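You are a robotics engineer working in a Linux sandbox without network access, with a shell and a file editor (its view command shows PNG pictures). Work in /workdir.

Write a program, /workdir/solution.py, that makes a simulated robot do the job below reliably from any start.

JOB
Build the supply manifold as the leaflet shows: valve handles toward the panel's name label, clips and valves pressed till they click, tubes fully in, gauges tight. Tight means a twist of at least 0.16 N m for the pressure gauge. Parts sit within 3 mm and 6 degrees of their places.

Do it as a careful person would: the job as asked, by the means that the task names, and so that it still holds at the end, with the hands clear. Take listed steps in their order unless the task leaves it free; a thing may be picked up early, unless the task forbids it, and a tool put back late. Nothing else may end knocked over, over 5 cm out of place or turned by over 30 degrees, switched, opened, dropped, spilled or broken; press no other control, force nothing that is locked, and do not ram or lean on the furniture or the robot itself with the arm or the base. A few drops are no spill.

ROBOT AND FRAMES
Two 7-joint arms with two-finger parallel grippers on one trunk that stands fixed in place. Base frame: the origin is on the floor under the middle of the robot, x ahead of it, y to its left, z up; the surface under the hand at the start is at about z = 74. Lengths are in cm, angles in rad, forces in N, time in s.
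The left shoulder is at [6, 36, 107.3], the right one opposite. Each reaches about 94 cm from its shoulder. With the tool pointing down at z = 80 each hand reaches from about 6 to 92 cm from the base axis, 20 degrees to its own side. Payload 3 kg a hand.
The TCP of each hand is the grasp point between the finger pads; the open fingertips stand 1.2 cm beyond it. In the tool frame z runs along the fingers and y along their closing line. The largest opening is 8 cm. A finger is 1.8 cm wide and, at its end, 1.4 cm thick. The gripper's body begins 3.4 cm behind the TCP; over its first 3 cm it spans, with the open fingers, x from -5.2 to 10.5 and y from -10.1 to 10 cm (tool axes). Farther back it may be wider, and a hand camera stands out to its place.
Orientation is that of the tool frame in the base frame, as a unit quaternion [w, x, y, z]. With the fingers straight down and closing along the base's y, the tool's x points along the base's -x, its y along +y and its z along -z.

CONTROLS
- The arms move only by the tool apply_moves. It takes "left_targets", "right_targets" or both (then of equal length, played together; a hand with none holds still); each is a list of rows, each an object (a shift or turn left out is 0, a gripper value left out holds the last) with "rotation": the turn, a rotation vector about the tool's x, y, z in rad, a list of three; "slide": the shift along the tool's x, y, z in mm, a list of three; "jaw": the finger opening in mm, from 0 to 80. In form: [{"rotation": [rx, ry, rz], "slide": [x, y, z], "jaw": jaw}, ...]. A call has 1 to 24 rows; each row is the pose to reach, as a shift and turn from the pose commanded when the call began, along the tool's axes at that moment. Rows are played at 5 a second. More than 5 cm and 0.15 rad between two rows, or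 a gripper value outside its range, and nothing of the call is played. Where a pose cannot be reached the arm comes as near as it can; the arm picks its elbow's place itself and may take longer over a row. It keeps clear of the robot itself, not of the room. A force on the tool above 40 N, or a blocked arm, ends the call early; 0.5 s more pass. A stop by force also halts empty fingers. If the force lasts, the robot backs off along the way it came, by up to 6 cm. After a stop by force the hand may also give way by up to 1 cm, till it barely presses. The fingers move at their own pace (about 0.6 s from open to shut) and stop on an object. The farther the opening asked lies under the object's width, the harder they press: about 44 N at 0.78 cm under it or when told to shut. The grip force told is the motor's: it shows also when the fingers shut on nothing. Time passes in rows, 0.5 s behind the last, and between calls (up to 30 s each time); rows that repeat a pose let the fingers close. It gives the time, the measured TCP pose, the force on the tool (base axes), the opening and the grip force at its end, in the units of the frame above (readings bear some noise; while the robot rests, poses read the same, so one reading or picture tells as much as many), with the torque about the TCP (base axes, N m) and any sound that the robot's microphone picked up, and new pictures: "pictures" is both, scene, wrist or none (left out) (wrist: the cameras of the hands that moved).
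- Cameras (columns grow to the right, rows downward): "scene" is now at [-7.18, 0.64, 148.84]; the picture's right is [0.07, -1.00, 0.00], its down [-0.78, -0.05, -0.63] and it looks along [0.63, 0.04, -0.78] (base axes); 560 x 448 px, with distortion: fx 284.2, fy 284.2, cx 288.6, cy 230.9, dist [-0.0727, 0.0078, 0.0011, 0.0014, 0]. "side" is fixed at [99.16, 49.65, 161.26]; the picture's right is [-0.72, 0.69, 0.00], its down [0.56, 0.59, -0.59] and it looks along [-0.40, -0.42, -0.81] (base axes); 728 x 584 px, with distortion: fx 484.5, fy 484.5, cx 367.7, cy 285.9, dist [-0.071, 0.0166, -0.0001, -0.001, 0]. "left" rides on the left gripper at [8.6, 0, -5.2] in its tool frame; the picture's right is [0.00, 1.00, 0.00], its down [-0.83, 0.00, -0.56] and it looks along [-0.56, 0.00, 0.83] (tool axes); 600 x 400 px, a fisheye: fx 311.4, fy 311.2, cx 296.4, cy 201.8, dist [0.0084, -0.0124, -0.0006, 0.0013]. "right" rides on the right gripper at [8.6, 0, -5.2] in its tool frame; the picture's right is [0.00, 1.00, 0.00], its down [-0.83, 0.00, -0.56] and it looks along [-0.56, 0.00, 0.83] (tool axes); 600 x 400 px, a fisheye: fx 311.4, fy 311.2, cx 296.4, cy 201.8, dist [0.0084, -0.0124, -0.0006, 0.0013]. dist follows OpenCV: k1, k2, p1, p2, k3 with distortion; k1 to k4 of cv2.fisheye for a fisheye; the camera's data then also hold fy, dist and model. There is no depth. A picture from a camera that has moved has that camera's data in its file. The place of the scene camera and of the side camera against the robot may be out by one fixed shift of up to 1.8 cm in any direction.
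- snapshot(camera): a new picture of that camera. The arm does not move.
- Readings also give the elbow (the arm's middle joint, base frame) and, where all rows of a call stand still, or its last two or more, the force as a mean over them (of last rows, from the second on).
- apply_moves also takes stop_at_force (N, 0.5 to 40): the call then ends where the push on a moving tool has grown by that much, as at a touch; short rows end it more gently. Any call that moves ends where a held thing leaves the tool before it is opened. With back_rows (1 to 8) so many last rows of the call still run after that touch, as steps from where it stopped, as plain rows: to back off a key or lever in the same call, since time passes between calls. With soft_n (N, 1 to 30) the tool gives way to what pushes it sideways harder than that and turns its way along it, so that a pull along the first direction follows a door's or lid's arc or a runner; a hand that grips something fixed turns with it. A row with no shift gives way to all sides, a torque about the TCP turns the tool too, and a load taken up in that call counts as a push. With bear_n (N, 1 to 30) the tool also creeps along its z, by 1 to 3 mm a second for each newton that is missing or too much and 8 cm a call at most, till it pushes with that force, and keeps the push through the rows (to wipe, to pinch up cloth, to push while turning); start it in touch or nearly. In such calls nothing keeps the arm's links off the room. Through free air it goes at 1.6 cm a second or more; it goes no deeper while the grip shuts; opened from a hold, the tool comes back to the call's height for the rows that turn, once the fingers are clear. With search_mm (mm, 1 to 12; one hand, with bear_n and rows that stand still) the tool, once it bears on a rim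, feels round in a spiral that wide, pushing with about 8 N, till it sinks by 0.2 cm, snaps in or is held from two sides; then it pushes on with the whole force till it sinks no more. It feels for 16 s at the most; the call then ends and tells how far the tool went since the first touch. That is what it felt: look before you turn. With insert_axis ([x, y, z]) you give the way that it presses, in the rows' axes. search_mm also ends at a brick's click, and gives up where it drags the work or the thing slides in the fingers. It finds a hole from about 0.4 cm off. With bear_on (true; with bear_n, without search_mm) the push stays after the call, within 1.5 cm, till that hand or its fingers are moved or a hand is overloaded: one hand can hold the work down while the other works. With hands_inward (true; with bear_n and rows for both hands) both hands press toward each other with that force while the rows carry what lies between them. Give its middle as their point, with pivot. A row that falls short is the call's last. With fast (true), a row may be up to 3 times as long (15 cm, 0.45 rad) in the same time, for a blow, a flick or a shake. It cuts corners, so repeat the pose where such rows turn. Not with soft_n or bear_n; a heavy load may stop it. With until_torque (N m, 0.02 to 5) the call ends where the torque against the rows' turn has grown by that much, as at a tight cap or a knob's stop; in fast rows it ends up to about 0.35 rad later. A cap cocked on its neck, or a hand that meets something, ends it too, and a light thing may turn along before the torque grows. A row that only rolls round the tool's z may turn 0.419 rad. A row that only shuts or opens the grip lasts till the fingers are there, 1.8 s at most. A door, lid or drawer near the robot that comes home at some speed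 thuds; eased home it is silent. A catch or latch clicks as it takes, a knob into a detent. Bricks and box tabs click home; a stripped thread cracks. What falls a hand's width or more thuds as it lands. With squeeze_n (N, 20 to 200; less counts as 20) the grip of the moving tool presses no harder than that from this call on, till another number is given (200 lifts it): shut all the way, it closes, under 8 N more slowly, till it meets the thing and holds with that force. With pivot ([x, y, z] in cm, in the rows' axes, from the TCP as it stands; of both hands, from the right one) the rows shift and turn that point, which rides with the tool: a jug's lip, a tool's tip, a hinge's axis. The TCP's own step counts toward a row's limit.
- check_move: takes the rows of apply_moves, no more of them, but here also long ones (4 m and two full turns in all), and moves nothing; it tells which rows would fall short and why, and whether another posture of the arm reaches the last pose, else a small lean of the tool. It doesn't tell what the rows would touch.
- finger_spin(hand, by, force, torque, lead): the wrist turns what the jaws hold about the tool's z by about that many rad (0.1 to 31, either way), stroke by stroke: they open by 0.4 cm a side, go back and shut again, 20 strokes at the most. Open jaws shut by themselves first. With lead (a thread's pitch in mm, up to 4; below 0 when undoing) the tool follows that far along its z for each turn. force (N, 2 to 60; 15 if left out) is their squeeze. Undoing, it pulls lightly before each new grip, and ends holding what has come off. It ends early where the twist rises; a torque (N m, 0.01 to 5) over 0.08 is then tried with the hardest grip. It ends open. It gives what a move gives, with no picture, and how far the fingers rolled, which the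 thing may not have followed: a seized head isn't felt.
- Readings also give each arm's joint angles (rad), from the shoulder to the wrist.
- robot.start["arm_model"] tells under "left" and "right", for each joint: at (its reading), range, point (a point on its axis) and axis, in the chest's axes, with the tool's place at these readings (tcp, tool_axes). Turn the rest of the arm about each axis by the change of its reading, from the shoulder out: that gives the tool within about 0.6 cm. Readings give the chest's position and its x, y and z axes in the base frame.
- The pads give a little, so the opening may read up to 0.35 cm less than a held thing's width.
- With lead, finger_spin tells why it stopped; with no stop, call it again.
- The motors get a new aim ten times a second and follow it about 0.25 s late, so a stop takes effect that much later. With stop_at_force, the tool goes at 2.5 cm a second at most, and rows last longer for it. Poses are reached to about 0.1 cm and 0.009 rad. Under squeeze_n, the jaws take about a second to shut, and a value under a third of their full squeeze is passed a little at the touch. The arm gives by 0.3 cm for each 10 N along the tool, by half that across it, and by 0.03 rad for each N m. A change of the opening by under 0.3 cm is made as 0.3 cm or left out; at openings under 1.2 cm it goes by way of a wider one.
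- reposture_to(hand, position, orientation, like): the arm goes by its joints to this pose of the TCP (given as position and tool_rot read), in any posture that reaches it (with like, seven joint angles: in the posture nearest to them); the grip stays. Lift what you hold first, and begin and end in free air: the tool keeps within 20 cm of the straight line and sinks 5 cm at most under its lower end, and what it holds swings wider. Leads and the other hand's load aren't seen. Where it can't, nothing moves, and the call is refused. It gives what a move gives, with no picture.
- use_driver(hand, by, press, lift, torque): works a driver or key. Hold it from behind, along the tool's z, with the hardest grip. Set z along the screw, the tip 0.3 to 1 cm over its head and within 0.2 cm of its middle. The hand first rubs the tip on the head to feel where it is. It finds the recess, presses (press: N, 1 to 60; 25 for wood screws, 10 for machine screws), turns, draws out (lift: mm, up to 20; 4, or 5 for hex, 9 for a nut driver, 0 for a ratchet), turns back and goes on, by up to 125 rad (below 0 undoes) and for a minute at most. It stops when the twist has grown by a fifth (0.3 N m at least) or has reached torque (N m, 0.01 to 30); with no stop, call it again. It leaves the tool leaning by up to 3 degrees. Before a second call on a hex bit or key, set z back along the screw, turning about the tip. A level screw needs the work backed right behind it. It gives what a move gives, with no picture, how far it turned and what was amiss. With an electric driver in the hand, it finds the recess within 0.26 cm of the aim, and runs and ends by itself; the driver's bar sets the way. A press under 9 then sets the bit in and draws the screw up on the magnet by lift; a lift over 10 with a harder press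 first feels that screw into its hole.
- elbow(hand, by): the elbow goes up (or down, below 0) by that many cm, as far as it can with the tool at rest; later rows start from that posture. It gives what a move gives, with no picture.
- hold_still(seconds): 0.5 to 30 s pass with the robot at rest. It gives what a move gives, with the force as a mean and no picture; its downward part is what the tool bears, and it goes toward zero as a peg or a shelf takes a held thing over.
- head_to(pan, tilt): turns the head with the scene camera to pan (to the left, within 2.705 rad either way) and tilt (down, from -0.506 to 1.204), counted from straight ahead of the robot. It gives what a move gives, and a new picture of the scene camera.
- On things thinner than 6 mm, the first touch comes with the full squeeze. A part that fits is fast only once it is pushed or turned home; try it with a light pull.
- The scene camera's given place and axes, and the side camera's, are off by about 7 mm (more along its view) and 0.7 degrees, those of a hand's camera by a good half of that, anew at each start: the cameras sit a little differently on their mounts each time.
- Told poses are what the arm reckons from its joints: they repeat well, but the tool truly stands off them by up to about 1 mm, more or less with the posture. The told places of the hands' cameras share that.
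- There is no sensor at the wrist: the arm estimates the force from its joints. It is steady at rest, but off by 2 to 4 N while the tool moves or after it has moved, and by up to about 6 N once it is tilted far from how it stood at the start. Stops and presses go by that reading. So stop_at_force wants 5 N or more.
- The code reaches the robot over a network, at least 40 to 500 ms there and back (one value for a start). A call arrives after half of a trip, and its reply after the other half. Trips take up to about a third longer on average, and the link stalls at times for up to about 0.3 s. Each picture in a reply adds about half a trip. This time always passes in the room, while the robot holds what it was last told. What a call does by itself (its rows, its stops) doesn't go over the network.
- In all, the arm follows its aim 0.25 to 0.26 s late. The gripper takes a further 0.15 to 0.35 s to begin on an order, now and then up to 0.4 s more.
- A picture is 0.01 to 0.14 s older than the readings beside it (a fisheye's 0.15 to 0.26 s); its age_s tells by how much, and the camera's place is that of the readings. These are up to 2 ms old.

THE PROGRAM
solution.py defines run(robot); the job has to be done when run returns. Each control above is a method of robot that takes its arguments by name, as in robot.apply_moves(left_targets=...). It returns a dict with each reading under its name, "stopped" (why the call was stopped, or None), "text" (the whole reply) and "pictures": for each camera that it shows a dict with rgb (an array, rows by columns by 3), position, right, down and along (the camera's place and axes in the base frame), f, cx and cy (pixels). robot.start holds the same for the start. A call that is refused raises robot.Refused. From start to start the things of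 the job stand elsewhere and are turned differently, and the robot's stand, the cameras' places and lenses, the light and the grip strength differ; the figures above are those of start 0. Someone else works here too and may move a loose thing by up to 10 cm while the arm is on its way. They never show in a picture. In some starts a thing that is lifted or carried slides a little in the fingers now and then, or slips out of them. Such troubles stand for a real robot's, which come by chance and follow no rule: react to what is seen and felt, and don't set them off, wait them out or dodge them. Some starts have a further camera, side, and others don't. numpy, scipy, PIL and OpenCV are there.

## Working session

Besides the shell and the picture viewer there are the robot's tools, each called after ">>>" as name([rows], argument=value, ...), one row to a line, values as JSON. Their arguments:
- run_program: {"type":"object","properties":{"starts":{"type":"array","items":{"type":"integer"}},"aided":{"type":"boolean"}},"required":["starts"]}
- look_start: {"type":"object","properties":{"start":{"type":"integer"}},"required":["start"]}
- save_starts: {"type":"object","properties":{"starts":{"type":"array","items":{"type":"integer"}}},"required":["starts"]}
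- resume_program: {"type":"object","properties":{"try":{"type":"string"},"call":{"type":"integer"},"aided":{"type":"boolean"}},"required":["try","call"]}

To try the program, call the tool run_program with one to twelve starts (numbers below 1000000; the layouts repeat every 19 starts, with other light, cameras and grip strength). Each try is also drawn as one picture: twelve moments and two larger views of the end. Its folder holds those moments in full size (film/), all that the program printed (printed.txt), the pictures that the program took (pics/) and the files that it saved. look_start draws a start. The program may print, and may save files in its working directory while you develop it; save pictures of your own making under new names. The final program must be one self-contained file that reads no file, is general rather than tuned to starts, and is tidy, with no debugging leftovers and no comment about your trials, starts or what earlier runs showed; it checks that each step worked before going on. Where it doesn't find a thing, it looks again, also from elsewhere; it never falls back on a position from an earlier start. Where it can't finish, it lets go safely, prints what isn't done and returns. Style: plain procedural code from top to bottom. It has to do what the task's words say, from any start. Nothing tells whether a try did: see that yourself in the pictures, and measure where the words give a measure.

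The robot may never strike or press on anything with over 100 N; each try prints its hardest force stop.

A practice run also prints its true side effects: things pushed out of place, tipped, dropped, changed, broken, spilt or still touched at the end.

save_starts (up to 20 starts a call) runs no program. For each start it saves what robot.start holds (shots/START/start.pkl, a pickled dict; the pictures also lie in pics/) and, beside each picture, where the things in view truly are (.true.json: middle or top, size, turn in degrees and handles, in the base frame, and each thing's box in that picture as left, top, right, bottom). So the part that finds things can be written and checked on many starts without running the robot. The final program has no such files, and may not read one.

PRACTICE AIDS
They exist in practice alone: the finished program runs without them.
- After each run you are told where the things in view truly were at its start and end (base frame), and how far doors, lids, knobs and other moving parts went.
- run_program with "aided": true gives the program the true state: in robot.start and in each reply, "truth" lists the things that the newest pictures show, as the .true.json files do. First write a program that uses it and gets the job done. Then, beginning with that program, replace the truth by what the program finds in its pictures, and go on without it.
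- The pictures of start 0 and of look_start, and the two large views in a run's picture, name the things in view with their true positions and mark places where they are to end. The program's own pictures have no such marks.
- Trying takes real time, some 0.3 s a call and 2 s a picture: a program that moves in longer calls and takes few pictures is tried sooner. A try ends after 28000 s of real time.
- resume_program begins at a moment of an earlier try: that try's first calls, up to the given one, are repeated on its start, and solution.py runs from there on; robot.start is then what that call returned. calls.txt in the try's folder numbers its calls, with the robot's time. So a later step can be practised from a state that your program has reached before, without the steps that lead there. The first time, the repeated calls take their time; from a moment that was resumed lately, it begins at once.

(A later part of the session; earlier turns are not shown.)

```bash
cd /workdir && cat src/c_shapes.py src/x_dev.py
```

```text
# ---------------------------------------------------------------- shapes of the parts and of the hand

COLOURS = ("green", "wood", "brass", "copper", "red", "blue", "black", "white", "other")
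SOLID = np.dtype([("pose", float, (4, 4)), ("half", float, 3), ("round", bool), ("colour", int)])

TABLE = 74.0
BOARD, PANEL = 0.9, 1.85
ROW = {"red": 5.0, "blue": -3.8}
SADDLE, PIN = 12.2, 2.06
STUBS, NIPPLE = (-8.4, -3.0, 2.4), 8.0
LEAN = 0.52
PEG, PEGS = 0.45, np.array([(x, y, 0) for x in (4, -2) for y in (-10.5, -3.5, 3.5)] + [(-0.4, 11, 0)])


def box(centre, size, colour="other", turned=np.eye(4)):
    return shift(*centre) @ turned, np.array(size) / 2, False, COLOURS.index(colour)


def rod(centre, radius, length, colour="other", turned=np.eye(4)):
    return shift(*centre) @ turned, (radius, radius, length / 2), True, COLOURS.index(colour)


def panel_shape(colour):
    solids = [box((0, 0, PANEL / 2), (32.85, 18.85, PANEL), "wood"), box((0, -8.5, PANEL), (12, 1.4, 0.04), "white")]
    for colour, row in ROW.items():
        solids.append(box((0, row - 2.8, PANEL), (7, 1.6, 0.04), colour))
        for end in (-1, 1):
            solids.append(box((end * SADDLE, row, 2.24), (2.0, 5.6, 0.78), colour))
            solids.append(box((end * 14.51, row, 2.95), (0.76, 2.38, 2.2), colour))
            for side in (-1, 1):
                solids.append(rod((end * SADDLE, row + side * PIN, 4.1), 0.49, 2.94, colour))
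                solids.append(rod((end * SADDLE, row + side * PIN, 6.13), 0.27, 1.14))
    return solids


def board_shape(colour):
    return [box((0, 0, BOARD / 2), (23.85, 29.85, BOARD), "wood")]


def leaflet_shape(colour):
    return [box((0, 0, 15), (0.3, 42, 30), "white")]


def header_shape(colour):
    solids = [box((0, 0, 0), (26.3, 2.9, 2.9), "brass"), rod((NIPPLE, 0, 2.15), 0.6, 1.4, "brass")]
    solids += [box((end * 13.55, 0, 0), (0.8, 2.75, 2.75), colour) for end in (-1, 1)]
    for along in STUBS:
        solids += [rod((along, 0, 1.67), 1.22, 0.45, "brass"), rod((along, 0, 2.83), 0.77, 1.88, "copper"),
                   rod((along, 0, 3.78), 0.59, 0.04, "black")]
    return solids


def clip_shape(colour):
    return [box((0, 0, 0), (1.8, 5.8, 1.18), "black")]


def gauge_shape(colour):
    return [rod((0, 0, 1.03), 2.08, 1.68, "black"), rod((0, 0, 2.04), 1.87, 0.34, "black"),
            rod((0, 0, 2.22), 1.82, 0.04, "white"), rod((0, 0, -0.98), 1.04, 2.35, "brass")]


def valve_shape(colour):
    return [rod((0, 0, 0), 1.3, 5.2, "brass"), rod((0, 0, 0), 1.38, 1.8, "brass"), rod((0, 0, 2.78), 1.25, 0.36, "black"),
            rod((0, 0, -2.78), 1.25, 0.36, "black"), rod((0, -1.7, 0), 0.38, 0.8, "brass", turn(X, math.pi / 2)),
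            box((0, -2.35, 0), (0.85, 0.6, 3.25), colour)]


def tube_shape(colour):
    return [rod((0, 0, 0), 0.79, 7.5, colour)]


SHAPES = {"panel": panel_shape, "board": board_shape, "leaflet": leaflet_shape, "header": header_shape,
          "clip": clip_shape, "gauge": gauge_shape, "valve": valve_shape, "tube": tube_shape}

PARTS = ("header", "tube", "gauge", "valve", "clip")
ROUND = turn(Z, np.arange(24) * math.pi / 12)
SYMMETRIES = {"header": ROUND[:1], "clip": ROUND[::12], "gauge": ROUND, "valve": ROUND[:1], "tube": ROUND}

# These parts look alike either way up, but are made to go on one way only.
REVERSIBLE, FLIP = ("clip", "valve", "tube"), turn(Y, math.pi)


def either_way_up(kind):
    return np.array([np.eye(4), FLIP][:1 + (kind in REVERSIBLE)])


PALM = np.array([box((0, 0, -4.9), (4.4, 20.6, 3.0)), box((0, 0, -9.0), (6.0, 20.8, 5.2)),
                 box((-4.0, 0, -6.5), (2.5, 3.4, 4.0)), box((9.3, 0, -6.4), (2.6, 2.6, 2.6), turned=turn(Y, -0.6)),
                 box((5.6, 0, -8.0), (7.0, 1.0, 1.0), turned=turn(Y, -0.4)), box((0, 0, -13.5), (6.4, 19, 4.4)),
                 rod((0, 0, -19), 4.6, 16)], SOLID)


def finger_shape(opening):
    solids = []
    for side in (-1, 1):
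        solids += [box((0, side * (opening / 2 + 0.73), 0.3), (1.8, 1.46, 1.8)),
                   box((0, side * (opening / 2 + 1.4), -1.1), (2.0, 1.4, 1.0)),
                   box((0, side * (opening / 2 + 1.7), -2.5), (2.1, 1.9, 1.8))]
    return np.array(solids, SOLID)


def placed(where, solids, grown=0.0):
    solids = solids.copy()
    solids["pose"] = where @ solids["pose"]
    solids["half"] += grown
    return solids


def surface(solids, spacing):
    """Points on the solids' surfaces, edges included."""
    points = []
    for solid in solids:
        half = solid["half"]
        ticks = [np.linspace(-reach, reach, 1 + math.ceil(2 * reach / spacing)) for reach in half]
        if solid["round"]:
            rings = [(half[0], z) for z in ticks[2]]
            rings += [(radius, end * half[2]) for radius in ticks[0][:-1] if radius >= 0 for end in (-1, 1)]
            own = np.array([(radius * math.cos(angle), radius * math.sin(angle), z) for radius, z in rings
                            for angle in np.linspace(0, 2 * math.pi, 2 + int(7 * radius / spacing))[:-1]])
        else:
            own = np.stack(np.meshgrid(*ticks), -1).reshape(-1, 3)
            own = own[(np.abs(own) > half - 1e-9).any(1)]
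        points.append(place(solid["pose"], own))
    return np.concatenate(points)


def distance_to(solids, points):
    """Distance from points (..., 3) to the nearest solid; below 0 inside."""
    flat, back = np.float32(points).reshape(-1, 3).T, np.float32(inverse(solids["pose"]))
    own = np.abs(back[:, :3, :3] @ flat + back[:, :3, 3:])
    own[solids["round"], 0], own[solids["round"], 1] = np.hypot(*own[solids["round"], :2].swapaxes(0, 1)), 0
    beyond = own - np.float32(solids["half"])[..., None]
    distances = np.sqrt((np.maximum(beyond, 0) ** 2).sum(1)) + np.minimum(beyond.max(1), 0)
    return distances.min(0).reshape(np.shape(points)[:-1])


def cast(solids, origins, rays):
    """For unit rays: the distance to the first solid that each meets, and its index (-1: none)."""
    origins = np.broadcast_to(origins, rays.shape)
    centres = solids["pose"][:, :3, 3]
    ahead = rays @ centres.T - (rays * origins).sum(1)[:, None]
    apart = (centres ** 2).sum(1) - 2 * origins @ centres.T + (origins ** 2).sum(1)[:, None] - ahead ** 2
    ray, index = np.nonzero(apart < (solids["half"] ** 2).sum(1))
    axes, half, is_round = solids["pose"][index, :3, :3], solids["half"][index], solids["round"][index]
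    start = np.einsum("ni,nij->nj", origins[ray] - centres[index], axes)
    way = np.einsum("ni,nij->nj", rays[ray], axes) + 1e-12
    middle, reach = -start / way, half / np.abs(way)
    slope = (way[:, :2] ** 2).sum(1)
    closest = -(start[:, :2] * way[:, :2]).sum(1) / slope
    inside = (half[:, 0] ** 2 - ((start[:, :2] + closest[:, None] * way[:, :2]) ** 2).sum(1)) / slope
    middle[is_round, :2] = closest[is_round, None]
    reach[is_round, :2] = (np.sign(inside) * np.sqrt(np.abs(inside)))[is_round, None]
    enter, leave = (middle - reach).max(1), (middle + reach).min(1)
    hits = np.nonzero((enter < leave) & (enter > 0))[0]
    hits = hits[np.argsort(-enter[hits])]
    depth, first = np.full(len(rays), np.inf), np.full(len(rays), -1)
    depth[ray[hits]], first[ray[hits]] = enter[hits], index[hits]
    return depth, first


def rims(solids, spacing):
    """Points on the solids' sharp edges, with the edge's direction, its two faces' normals and its solid."""
    found, owners = [], []
    for index, solid in enumerate(solids):
        half, own = solid["half"], []
        if solid["round"]:
            for angle in np.linspace(0, 2 * math.pi, max(12, int(6.3 * half[0] / spacing)), endpoint=False):
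                out = math.cos(angle) * X + math.sin(angle) * Y
                own += [(half * (out + cap), np.cross(Z, out), out, cap) for cap in (Z, -Z)]
        else:
            for along, first, second in ((X, Y, Z), (Y, Z, X), (Z, X, Y)):
                count = round(2 * half @ along / spacing)
                for step, one, two in itertools.product(range(count), (first, -first), (second, -second)):
                    own.append((half * (along * ((2 * step + 1) / count - 1) + one + two), along, one, two))
        own = np.reshape(own, (-1, 4, 3)) @ solid["pose"][:3, :3].T
        own[:, 0] += solid["pose"][:3, 3]
        found.append(own)
        owners += [index] * len(own)
    return np.concatenate(found), np.array(owners)


@functools.lru_cache(None)
def shape_of(kind, colour):
    solids = np.array(SHAPES[kind](colour), SOLID)
    size = (norm(solids["pose"][:, :3, 3]) + norm(solids["half"])).max()
    spacing = 0.25 if size < 8 else 0.5
    return dict(solids=solids, size=size, spacing=spacing, rims=rims(solids, spacing),
                dense=surface(solids, 0.18), points=surface(solids, 2 * spacing))


def new_thing(kind, colour, where):
    return SimpleNamespace(kind=kind, colour=colour, pose=where, mounted=False, top_known=False,
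                           **shape_of(kind, colour))


PALM_POINTS = np.concatenate([surface(PALM[:5], 0.8), surface(PALM[5:], 1.5)])




# ---- dev helpers
import pickle, time, traceback, os, resource
DEV = SimpleNamespace(calls=0, views=[], truth=None)
def true_error(t,axes=np.eye(3)):
    if not DEV.truth: return ''
    c=place(t.pose,[{'panel':(0,0,3.35),'header':(0,0,1.15),'valve':(0,-0.65,0)}.get(t.kind,(0,0,0))])[0]
    L=[x for x in DEV.truth if t.kind in x['name'] and norm(c-x['centre'])<5]
    if not L: return ' T?'
    x=min(L,key=lambda x:norm(c-x['centre'])); yaw=math.degrees(math.atan2(t.pose[1,0],t.pose[0,0])); tilt=math.degrees(math.acos(np.clip(t.pose[2,2],-1,1)))
    return f" T[err {np.round((c-x['centre'])@axes,2)} dyaw {(yaw-x['yaw']+180)%360-180:.0f} tilt {tilt:.0f}/{x['tilt']} z {x['centre'][2]}]"
def log(*a):
    with open('log.txt','a') as f: f.write(' '.join(map(str,a))+'\n')
def sp(T):
    return f"{np.round(T[:3,3],2)} r{np.round(np.degrees(turn_vector(T)),1)}"
class Counted:
    def __init__(s,r): s.r=r
    def __getattr__(s,k):
        v=getattr(s.r,k)
        if k in ('start','Refused'): return v
        def f(**a):
            DEV.calls+=1
            r=v(**a)
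            if k=='snapshot': DEV.truth=r.get('truth')
            return r
        return f
_command=command
def command(control,**a):
    r=_command(control,**a)
    arms=[k for k in ARMS if k+'_targets' in a or a.get('hand')==k]
    extra=[l for l in r['text'].split('\n') if not any(l.startswith(k) for k in ('left_','right_','clock','chest','head','left joints allow','right joints allow','stops so far','hardest press'))]
    opts={k:(np.round(v,2).tolist() if isinstance(v,list) else v) for k,v in a.items() if 'targets' not in k and k!='hand'}
    for arm in arms or ['left']:
        rows=a.get(arm+'_targets')
        last='' if not rows else f"{len(rows)}r {np.round(rows[-1]['slide'],1)} {np.round(norm(np.array(rows[-1]['rotation'])),2)} j{np.round(rows[-1].get('jaw',-1))}"
        log(f"  #{DEV.calls} {r['clock']:.1f} {control[:5]} {arm[0]} {last} {opts or ''} -> p={r[arm+'_position']} F={r.get(arm+'_mean force',r[arm+'_wrist_force'])} M={r[arm+'_wrist_torque']} o={opening(arm)} g={r[arm+'_gripper_force']} q={np.round(joints(arm),2).tolist()} ap={arms_apart(arm,joints(arm)[None],joints(OTHER[arm])[None])[0]:.0f} | {' / '.join(extra)}")
    return r
def light(things): return [{k:v for k,v in vars(t).items() if k not in ('solids','size','spacing','rims','dense','points')} for t in things]
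_look=look
def look(arm):
    v=_look(arm); v.n=DEV.calls+1
    log(f"  #{DEV.calls} look {arm} pic {v.n}")
    with open('views.pkl','ab') as f:
        pickle.dump(dict(n=v.n,arm=arm,hands=v.hands,loads=[([t is l for t in state.things].index(True),s) for l,s in v.loads],things=light(state.things),mount=dict(state.mount),
          truth=DEV.truth,tool={a:tool_pose(a) for a in ARMS},holds={a:([t is h.thing for t in state.things].index(True),h.grasp,h.width) for a,h in state.holds.items()}),f)
    return v
_refine=refine
def refine(views,things,*a,**k):
    found=_refine(views,things,*a,**k)
    if len(views)<=2 and OVERLAYS:
        for e in found:
            im=np.sqrt(2.0*e.view.light).clip(0,255).astype(np.uint8); im=cv2.resize(im,None,fx=2,fy=2,interpolation=cv2.INTER_CUBIC)
            c,r=project(e.view,e.points)
            for x,y,o,q in zip(c,r,e.offsets,e.clear):
                col=(255,0,255) if q<0.15 else (0,255,0) if abs(o)<0.8 else (255,255,0) if o>0 else (0,255,255)
                cv2.circle(im,(int(((x+0.5)*2-0.5)*16),int(((y+0.5)*2-0.5)*16)),20,col,-1,cv2.LINE_AA,4)
            cv2.imwrite(f"o{e.view.n:04d}_{things[0].kind if len(things)==1 else 'all'}.jpg",im[...,::-1])
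    return found
def traced(name,after=None,before=None):
    inner=globals()[name]
    def outer(*a,**k):
        b=before(*a,**k) if before else None
        try: r=inner(*a,**k)
        except Setback as e:
            log(f'!! {name}: {e}'); raise
        if after: log(f'{name}:',after(b,r,*a,**k))
        return r
    globals()[name]=outer
traced('fit_held',lambda b,r,arm,views:f"{state.holds[arm].thing.kind} sup {state.holds[arm].thing.support:.2f} moved in tool {sp(inverse(state.holds[arm].grasp)@b)} now {sp(state.holds[arm].thing.pose)}{' DOUBT'*bool(state.holds[arm].doubtful)}{true_error(state.holds[arm].thing,tool_pose(arm)[:3,:3])}",lambda arm,views:state.holds[arm].grasp)
traced('fit_panel',lambda b,r,*a:f"sup {state.panel.support:.2f}/{state.panel.border:.0f} moved {sp(inverse(b)@state.panel.pose)}",lambda *a:state.panel.pose)
traced('astray',lambda b,r,views,things,upd=():' '.join(f"{t.kind[0]}{getattr(t,'support',-1):.2f}/{getattr(t,'border',0):.0f}" for t in things if best_views(views,t,1))+' | '+' '.join(sp(moved(t.pose@inverse(pose(rotation=p[:3,:3])),-p[:3,3])) for t,p in zip(upd,b) if t)+f' GONE {[(t.kind,np.round(t.pose[:3,3],1)) for t in r]}'*bool(r),lambda views,things,upd=():[t.pose if t else None for t in upd])
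traced('plan_step',lambda b,p,c,seat:f"{time.process_time()-b:.1f}s cost {p.cost:.1f}"+(f" {p.thing.kind} at {sp(p.thing.pose)} {p.arm} w{p.width:.2f} grasp {sp(p.grasp)} lean {np.degrees(np.arccos(np.clip(-(p.thing.pose@p.grasp)[2,2],-1,1))):.0f} way {p.way and (sp(p.way.grasp),round(float(p.way.room),1))} mounting {p.mounting} goal {sp(p.goal)}" if np.isfinite(p.cost) else ''),lambda *a:time.process_time())
traced('mount',lambda b,r,arm,step:f"DONE {step.kind} off seat {sp(inverse(seat_of(step))@step.part.pose)} in panel {sp(inverse(state.panel.pose)@step.part.pose)} t={state.reply['clock']}")
traced('sits_on_seat',lambda b,r,t,step,views:f"{r} sup {t.support:.2f}/{t.border:.0f} off {sp(inverse(seat_of(step))@t.pose)}{true_error(t)} panel{true_error(state.panel)}")
traced('handle_offset',lambda b,r,views,t:f"{r:.3f} views {[v.n for v in views]} {true_error(t)}")
traced('tighten',lambda b,r,*a:(r,state.reply['stopped'])); traced('push_in'); traced('push_from_above',lambda *a:'DONE'); traced('side_views',lambda b,r,*a:len(r)); traced('tell_ends'); traced('next_pick'); traced('bring_within_grasp'); traced('get_rid_of_load',lambda *a:'DONE')
traced('hand_over',lambda *a:'DONE',lambda giver,way:log('handover',giver,sp(way.meeting),'take',sp(way.grasp),way.width,way.room))
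traced('inspect',lambda *a:[i for i,s in enumerate(state.steps) if not s.part],lambda:checkpoint())
traced('search',lambda *a:f'lacking {lacking()}')
traced('set_down',lambda *a:'DONE'); traced('pick',lambda *a:'DONE'); traced('line_up',lambda *a:'DONE'); traced('travel')
traced('survey',lambda *a:f'cpu {time.process_time():.0f} lacking {lacking()}\n'+'\n'.join(f"   {t.kind} {t.colour} {sp(t.pose)} {getattr(t,'support',0):.2f}" for t in state.things)+f"\n mounts {[sp(m) for m in state.mount.values()]}")
def checkpoint():
    d={k:v for k,v in vars(state).items() if k not in ('robot','reply','things','panel','steps','holds','lost','model','ground')}
    idx=lambda t:None if t is None else [t is o for o in state.things].index(True)
    d.update(things=light(state.things),panel=idx(state.panel),parts=[idx(s.part) for s in state.steps],ground=cv2.imencode('.png',np.round((state.ground-70)*100).astype(np.uint16))[1],
             holds={a:dict(vars(h),thing=idx(h.thing)) for a,h in state.holds.items()},model=state.model)
    pickle.dump(d,open(f'state{DEV.calls:04d}.pkl','wb')); log(f'== checkpoint {DEV.calls}')
def restore(d):
    vars(state).update(d); state.lost=[]; state.things=[]
    for t in d['things']:
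        n=new_thing(t['kind'],t['colour'],t['pose']); vars(n).update(t); state.things.append(n)
    state.panel=state.things[d['panel']]; state.steps=leaflet_steps()
    for s,i in zip(state.steps,d['parts']): s.part=None if i is None else state.things[i]
    state.holds={a:SimpleNamespace(**dict(h,thing=state.things[h['thing']])) for a,h in d['holds'].items()}
    state.ground=(cv2.imdecode(d['ground'],-1)/100+70).astype(np.float32)
traced('advance',None,lambda step:checkpoint())
def run(robot):
    np.set_printoptions(linewidth=250,suppress=True,legacy='1.25')
    robot=Counted(robot)
    try:
        if RESUME:
            import base64
            restore(pickle.loads(base64.b64decode(RESUME))); state.robot,state.reply=robot,robot.start; DEV.calls=RESUME_CALL
        else:
            begin(robot); prepare()
        dev_job()
        finish()
    except Exception: print(traceback.format_exc()); log(traceback.format_exc())
    print('clock',state.reply['clock'],'cpu',round(time.process_time()),'MB',resource.getrusage(0).ru_maxrss//1000)
def dev_job():
    if not ORDER: return work()
    for i in ORDER:
        if not state.steps[i].part and not accomplish(state.steps[i]): break
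```

```bash
cd /workdir && cat ed.py st.py t36.py | head -80
```

```text
def sub(f,a,b,n=1):
    f='/workdir/src/'+f; s=open(f).read(); assert s.count(a)==n,(f,a,s.count(a)); open(f,'w').write(s.replace(a,b))
def between(f,a,b,new):
    f='/workdir/src/'+f; s=open(f).read(); i=s.index(a); j=s.index(b,i) if b else len(s); open(f,'w').write(s[:i]+new+s[j:])
"""python3 st.py RUNGLOB kind: one line per insertion"""
import sys,re,glob,numpy as np
np.set_printoptions(suppress=True,legacy='1.25')
for f in sorted(glob.glob(f'/workdir/runs/{sys.argv[1]}/log.txt')):
    L=open(f).read().split('\n')
    for i,l in enumerate(L):
        if l.startswith('line_up: DONE'):
            fh=[x for x in L[:i] if x.startswith('fit_held')][-1]; kind=fh.split()[1]
            if kind not in sys.argv[2:]: continue
            arm=[x for x in L[:i] if ' apply ' in x][-1]; z0=float(re.search(r'p=\[.*?, .*?, (.*?)\]',arm)[1]); zt=float(re.search(r' z ([\d.]+)\]',fh)[1]) if ' z ' in fh else np.nan
            ze=float(re.search(r'now \[\s*\S+\s+\S+\s+([\d.]+)',fh)[1])
            out=[]; 
            for x in L[i+1:i+40]:
                if x.startswith('fit_held'): out.append('| '+re.sub(r'moved in tool|now.*?r\[.*?\]|fit_held: \w+|dyaw \S+','',x)); break
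                m=re.search(r'p=\[.*?, .*?, (.*?)\] F=\[(.*?), (.*?), (.*?)\]',x)
                if m: out.append(('S' if 'search_mm' in x else '')+f"{float(m[1])-z0+ze:.2f}/{float(m[4]):.0f}"+('*' if 'snap' in x else '')+('!' if 'changed by' in x else ''))
            print(f.split('start')[1][:3],arm.split()[0],kind,arm.split()[3],(re.search(r'err \[.*?\]',fh) or [''])[0],' '.join(out))
from rep import *
import os,sys
res={}
for d in sorted(glob.glob(f'/workdir/runs/{sys.argv[1]}')):
    if not os.path.exists(d+'/log.txt'): continue
    L=open(d+'/log.txt').read().split('\n'); st=sorted(glob.glob(d+'/state*'))
    if not st: continue
    state.model=pickle.load(open(st[0],'rb'))['model']
    for i,l in enumerate(L):
        if l.startswith('line_up: DONE'):
            kind=[x for x in L[:i] if x.startswith('fit_held')][-1].split()[1]
            seq=[]
            for x in L[i+1:i+30]:
                if x.startswith('fit_held'): break
                if ' apply ' in x: seq.append(x)
            P=lambda x:np.array(eval(re.search(r'p=(\[.*?\])',x)[1])); arm={'l':'left','r':'right'}[seq[0].split()[3]]
            before=[x for x in L[:i] if f' apply {arm[0]} ' in x][-1]
            T=forward(arm,np.array([eval(re.search(r'q=(\[.*?\])',seq[0])[1])]))[0][0]; F=frame((0,0,0),-Z,T[:3,0])[:3,:3]
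            sp=[x for x in seq if 'search_mm' in x]
            res.setdefault(kind,[]).append((bool(sp),((P(sp[0] if sp else seq[0])-P(before))@F)[:2],(P(seq[0])-P(before))@F))
for k,v in res.items():
    print(k,'spiral',np.round([b for a,b,c in v if a],2).tolist()); q=np.array([b for a,b,c in v if not a]); print('   direct mean',q.mean(0).round(3),q.std(0).round(3))
```

```bash
cd /workdir && python3 st.py '020_39[0-3]' tube 2>&1 | cut -c1-260 | head -60
```

```text
(no output)
```

```bash
cd /workdir && ls runs | tail -14; python3 st.py '020_*39[0-4]' tube 2>&1 | cut -c1-260 | head -60
```

```text
019_start390
019_start391
020_start381
020_start386
020_start388
020_start389
020_start390
020_start392
020_start393
020_start394
020_start395
020_start396
020_start397
020_start398
390 #497 tube l err [-0.07  0.05 -0.  ] 88.01/2 88.00/10 87.99/15 87.98/23 87.98/23 87.99/7 87.99/3 |  sup 0.89  [0.04 0.02 0.04] r[0.1 2.9 0. ]  T[err [0.05 0.03 0.06]  tilt 4/1 z 88.0]
390 #522 tube l err [-0.06  0.03 -0.03] 88.01/0 88.01/7 87.97/13 87.97/19 87.95/22 87.95/22 87.97/7 87.97/2 |  sup 0.94  [-0.02  0.    0.  ] r[0.5 0.5 0. ]  T[err [ 0.01 -0.03  0.04]  tilt 1/1 z 88.0]
390 #552 tube r err [-0.03 -0.01  0.04] 89.83/2! S87.97/7 87.97/8 87.96/14 87.98/21 87.98/24 87.98/27 87.97/27 87.98/11 87.96/7 87.96/5 |  sup 0.83  [ 0.04  0.01 -0.01] r[-0.2  0.8  0. ]  T[err [-0.01 -0.04  0.02]  tilt 0/1 z 88.0]
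390 #751 tube r err [-0.14  0.06  0.03] 88.03/4 88.02/9 87.97/16 87.96/23 87.96/25 87.97/6 87.97/3 |  sup 0.89  [ 0.06 -0.01  0.  ] r[-0.3 -0.6  0. ]  T[err [-0.07  0.11  0.03]  tilt 1/0 z 88.0]
390 #778 tube l err [-0.04 -0.01 -0.04] 89.81/-0! S87.95/5 87.95/8 87.95/14 87.94/21 87.94/21 87.93/7 87.93/2 |  sup 0.80  [-0.08 -0.05  0.  ] r[-0.9 -0.8  0.3]  T[err [-0.09 -0.01  0.08]  tilt 2/0 z 88.0]
390 #815 tube l err [-0.18 -0.07  0.02] 90.00/0! S88.01/6 88.01/8 88.00/13 88.00/20 88.00/20 88.00/23 88.00/23 88.00/8 88.01/3 88.01/2 |  sup 0.81  [-0.05  0.02  0.02] r[-0.4 -2.3  0. ]  T[err [-0.27 -0.01  0.07]  tilt 2/1 z 88.0]
392 #570 tube l err [-0.08 -0.02 -0.1 ] 88.04/3 88.03/11 88.03/16 88.02/23 88.01/25 88.02/9 88.02/4 |  sup 0.86  [ 0.13 -0.02  0.09] r[-0.2 -0.3 -0. ]  T[err [0.05 0.   0.07]  tilt 0/0 z 88.0]
392 #600 tube l err [ 0.08 -0.03 -0.01] 87.99/4 87.99/8 87.97/13 87.95/18 87.94/23 87.93/24 87.93/11 87.93/5 87.93/4 |  sup 0.95  [-0.04  0.01  0.03] r[ 0.3  1.6 -0. ]  T[err [ 0.1  -0.03  0.08]  tilt 2/0 z 88.0]
392 #627 tube l err [-0.06 -0.03  0.08] 87.96/1 87.92/6 87.92/12 87.91/17 87.90/22 87.90/24 87.90/24 87.91/14 87.92/7 87.92/5 |  sup 0.92  [-0.01  0.02  0.02] r[-0.6  0.9  0. ]  T[err [ 0.03 -0.    0.09]  tilt 1/2 z 88.0]
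392 #839 tube l err [-0.09 -0.05  0.01] 89.94/2! S87.86/8 87.85/18 87.86/24 87.85/26 87.86/10 87.86/5 87.86/4 |  sup 0.68  [-0.01 -0.    0.05] r[-0.5  2.4  0. ]  T[err [-0.05 -0.03  0.12]  tilt 3/1 z 88.0]
392 #865 tube l err [0.02 0.04 0.03] 87.99/4 87.97/10 87.96/14 87.98/21 87.98/23 87.98/26 87.98/11 88.00/5 |  sup 0.88  [-0.11 -0.02  0.05] r[-0.3  0.8  0. ]  T[err [0.06 0.03 0.05]  tilt 1/0 z 88.0]
392 #893 tube r err [-0.1   0.1   0.07] 87.95/-1 87.92/4 87.92/9 87.92/14 87.91/19 87.91/22 87.90/24 87.94/11 87.94/5 87.93/3 |  sup 0.91  [ 0.1   0.01 -0.03] r[-0.1  1.1 -0. ]  T[err [0.02 0.06 0.04]  tilt 1/0 z 88.0]
393 #493 tube l err [-0.06  0.05 -0.04] 88.02/4 87.98/10 87.95/15 87.95/20 87.94/25 87.94/24 87.94/7 87.95/5 |  sup 0.88  [0.02 0.03 0.05] r[-0.3  0.8 -0. ]  T[err [0.02 0.02 0.09]  tilt 1/0 z 88.0]
393 #519 tube l err [-0.02 -0.   -0.07] 88.04/2 88.03/9 88.03/14 88.02/21 88.02/22 88.02/24 88.02/10 88.02/4 88.03/2 |  sup 0.79  [-0.    0.03  0.05] r[-0.   1.9  0. ]  T[err [-0.06  0.05  0.02]  tilt 2/0 z 88.0]
393 #546 tube l err [-0.01  0.08 -0.07] 88.07/1 88.06/7 88.06/13 88.04/17 88.04/23 88.03/23 88.03/13 88.00/5 88.00/4 |  sup 0.93  [-0.04 -0.01  0.02] r[-0.   1.7 -0. ]  T[err [0.   0.03 0.02]  tilt 1/0 z 88.0]
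393 #670 tube r err [-0.08  0.01  0.03] 89.87/1! S87.98/6 87.98/9 87.98/14 87.98/20 87.97/21 87.97/24 87.97/24 87.98/10 87.97/4 87.97/4 |  sup 0.82  [-0.01 -0.   -0.  ] r[-0.1 -3.4  0. ]  T[err [-0.25  0.05  0.02]  tilt 4/1 z 88.0]
393 #720 tube r err [-0.05  0.04 -0.07] 89.95/2! S88.00/8 88.00/7 88.00/12 88.00/17 87.99/21 87.99/24 87.99/25 87.99/12 87.99/6 87.99/3 |  sup 0.80  [ 0.01 -0.01 -0.  ] r[0.2 2.  0. ]  T[err [ 0.06 -0.    0.01]  tilt 2/1 z 88.0]
393 #760 tube l err [-0.13  0.03  0.07] 87.99/2 87.97/8 87.96/12 87.97/18 87.96/22 87.96/24 87.95/11 87.95/6 87.94/3 |  sup 0.91  [ 0.07 -0.   -0.  ] r[-0.3 -1.9  0. ]  T[err [-0.17  0.01  0.05]  tilt 1/0 z 88.0]
394 #444 tube l err [ 0.    0.03 -0.03] 88.10/-0! 88.09/5 88.09/12 88.08/19 88.05/22 88.05/22 88.05/7 88.02/4 |  sup 0.92  [ 0.01 -0.03  0.04] r[-0.6  0.4  0. ]  T[err [-0.02 -0.02  0.02]  tilt 1/2 z 88.0]
394 #473 tube l err [ 0.15 -0.03 -0.07] 87.99/2 87.98/8 87.97/14 87.97/19 87.94/23 87.94/24 87.94/10 87.93/2 |  sup 0.80  [-0.27 -0.07 -0.07] r[-0.6  2.1 -0. ]  T[err [-0.01 -0.   -0.02]  tilt 2/1 z 88.0]
394 #504 tube l err [-0.    0.1  -0.04] 88.06/3 88.05/9 88.05/16 88.04/21 88.04/23 88.04/8 88.01/3 88.01/0 |  sup 0.95  [-0.05  0.02  0.02] r[0.5 1.1 0. ]  T[err [0.07 0.05 0.01]  tilt 1/0 z 88.0]
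394 #697 tube r err [-0.07 -0.01  0.04] 87.94/2 87.93/9 87.93/16 87.91/22 87.91/24 87.92/8 87.92/3 87.92/1 |  sup 0.93  [ 0.03 -0.01  0.03] r[-0.2  0.3  0. ]  T[err [-0.06 -0.03  0.11]  tilt 0/1 z 88.0]
394 #726 tube r err [-0.02  0.01 -0.04] 88.00/2 87.99/8 87.98/14 87.96/21 87.96/25 87.96/25 87.96/9 87.96/6 |  sup 0.81  [-0.   -0.04 -0.01] r[-0.4  1.1  0. ]  T[err [0.04 0.   0.02]  tilt 2/0 z 88.0]
394 #758 tube r err [ 0.06 -0.02 -0.03] 87.99/2 87.98/9 87.97/16 87.97/23 87.96/24 87.96/8 87.96/2 |  sup 0.79  [-0.06 -0.03 -0.03] r[-0.4  1.3  0. ]  T[err [0.11 0.   0.02]  tilt 1/0 z 88.0]
```

```bash
cd /workdir && ls runs/020_start393 | grep -v '^state\|^o0' ; ls runs/020_start393/film
```

```text
calls.txt
film
film.png
log.txt
pics
printed.txt
solution.py
views.pkl
00_0s.png
01_34s.png
02_82s.png
03_143s.png
04_233s.png
05_329s.png
06_559s.png
07_850s.png
08_1052s.png
09_1234s.png
10_1518s.png
11_1714s.png
```

View /workdir/runs/020_start393/film.png

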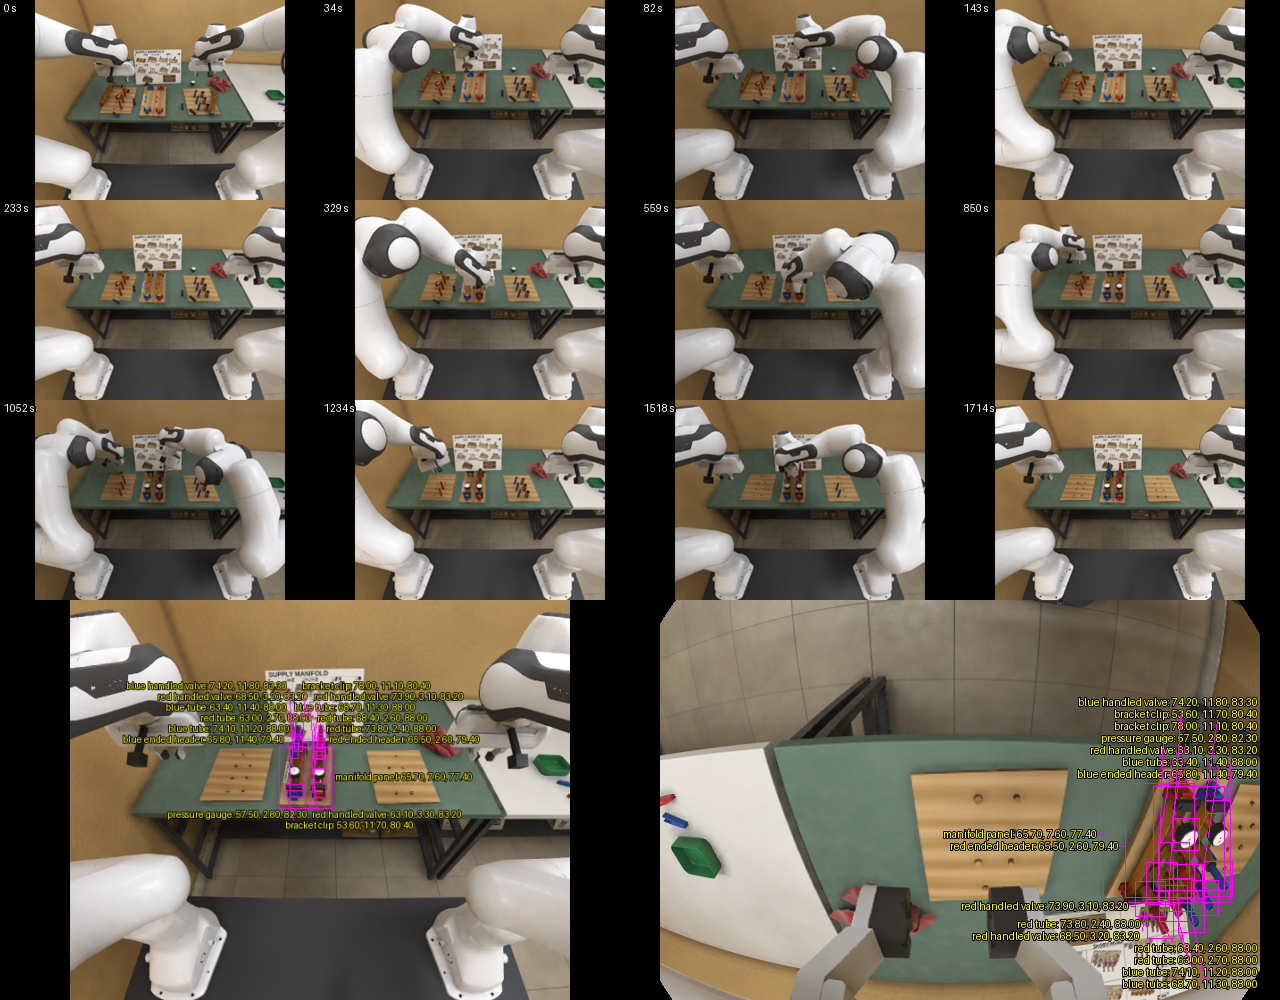

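```bash
cd /workdir && cat runs/020_start393/printed.txt | cut -c1-400 | tail -20
```

```text
Setback: found no valve that can be taken
Setback: no clear way for the left hand
Setback: no clear way for the left hand
The manifold is built.
clock 1714.3 cpu 135 MB 346
```

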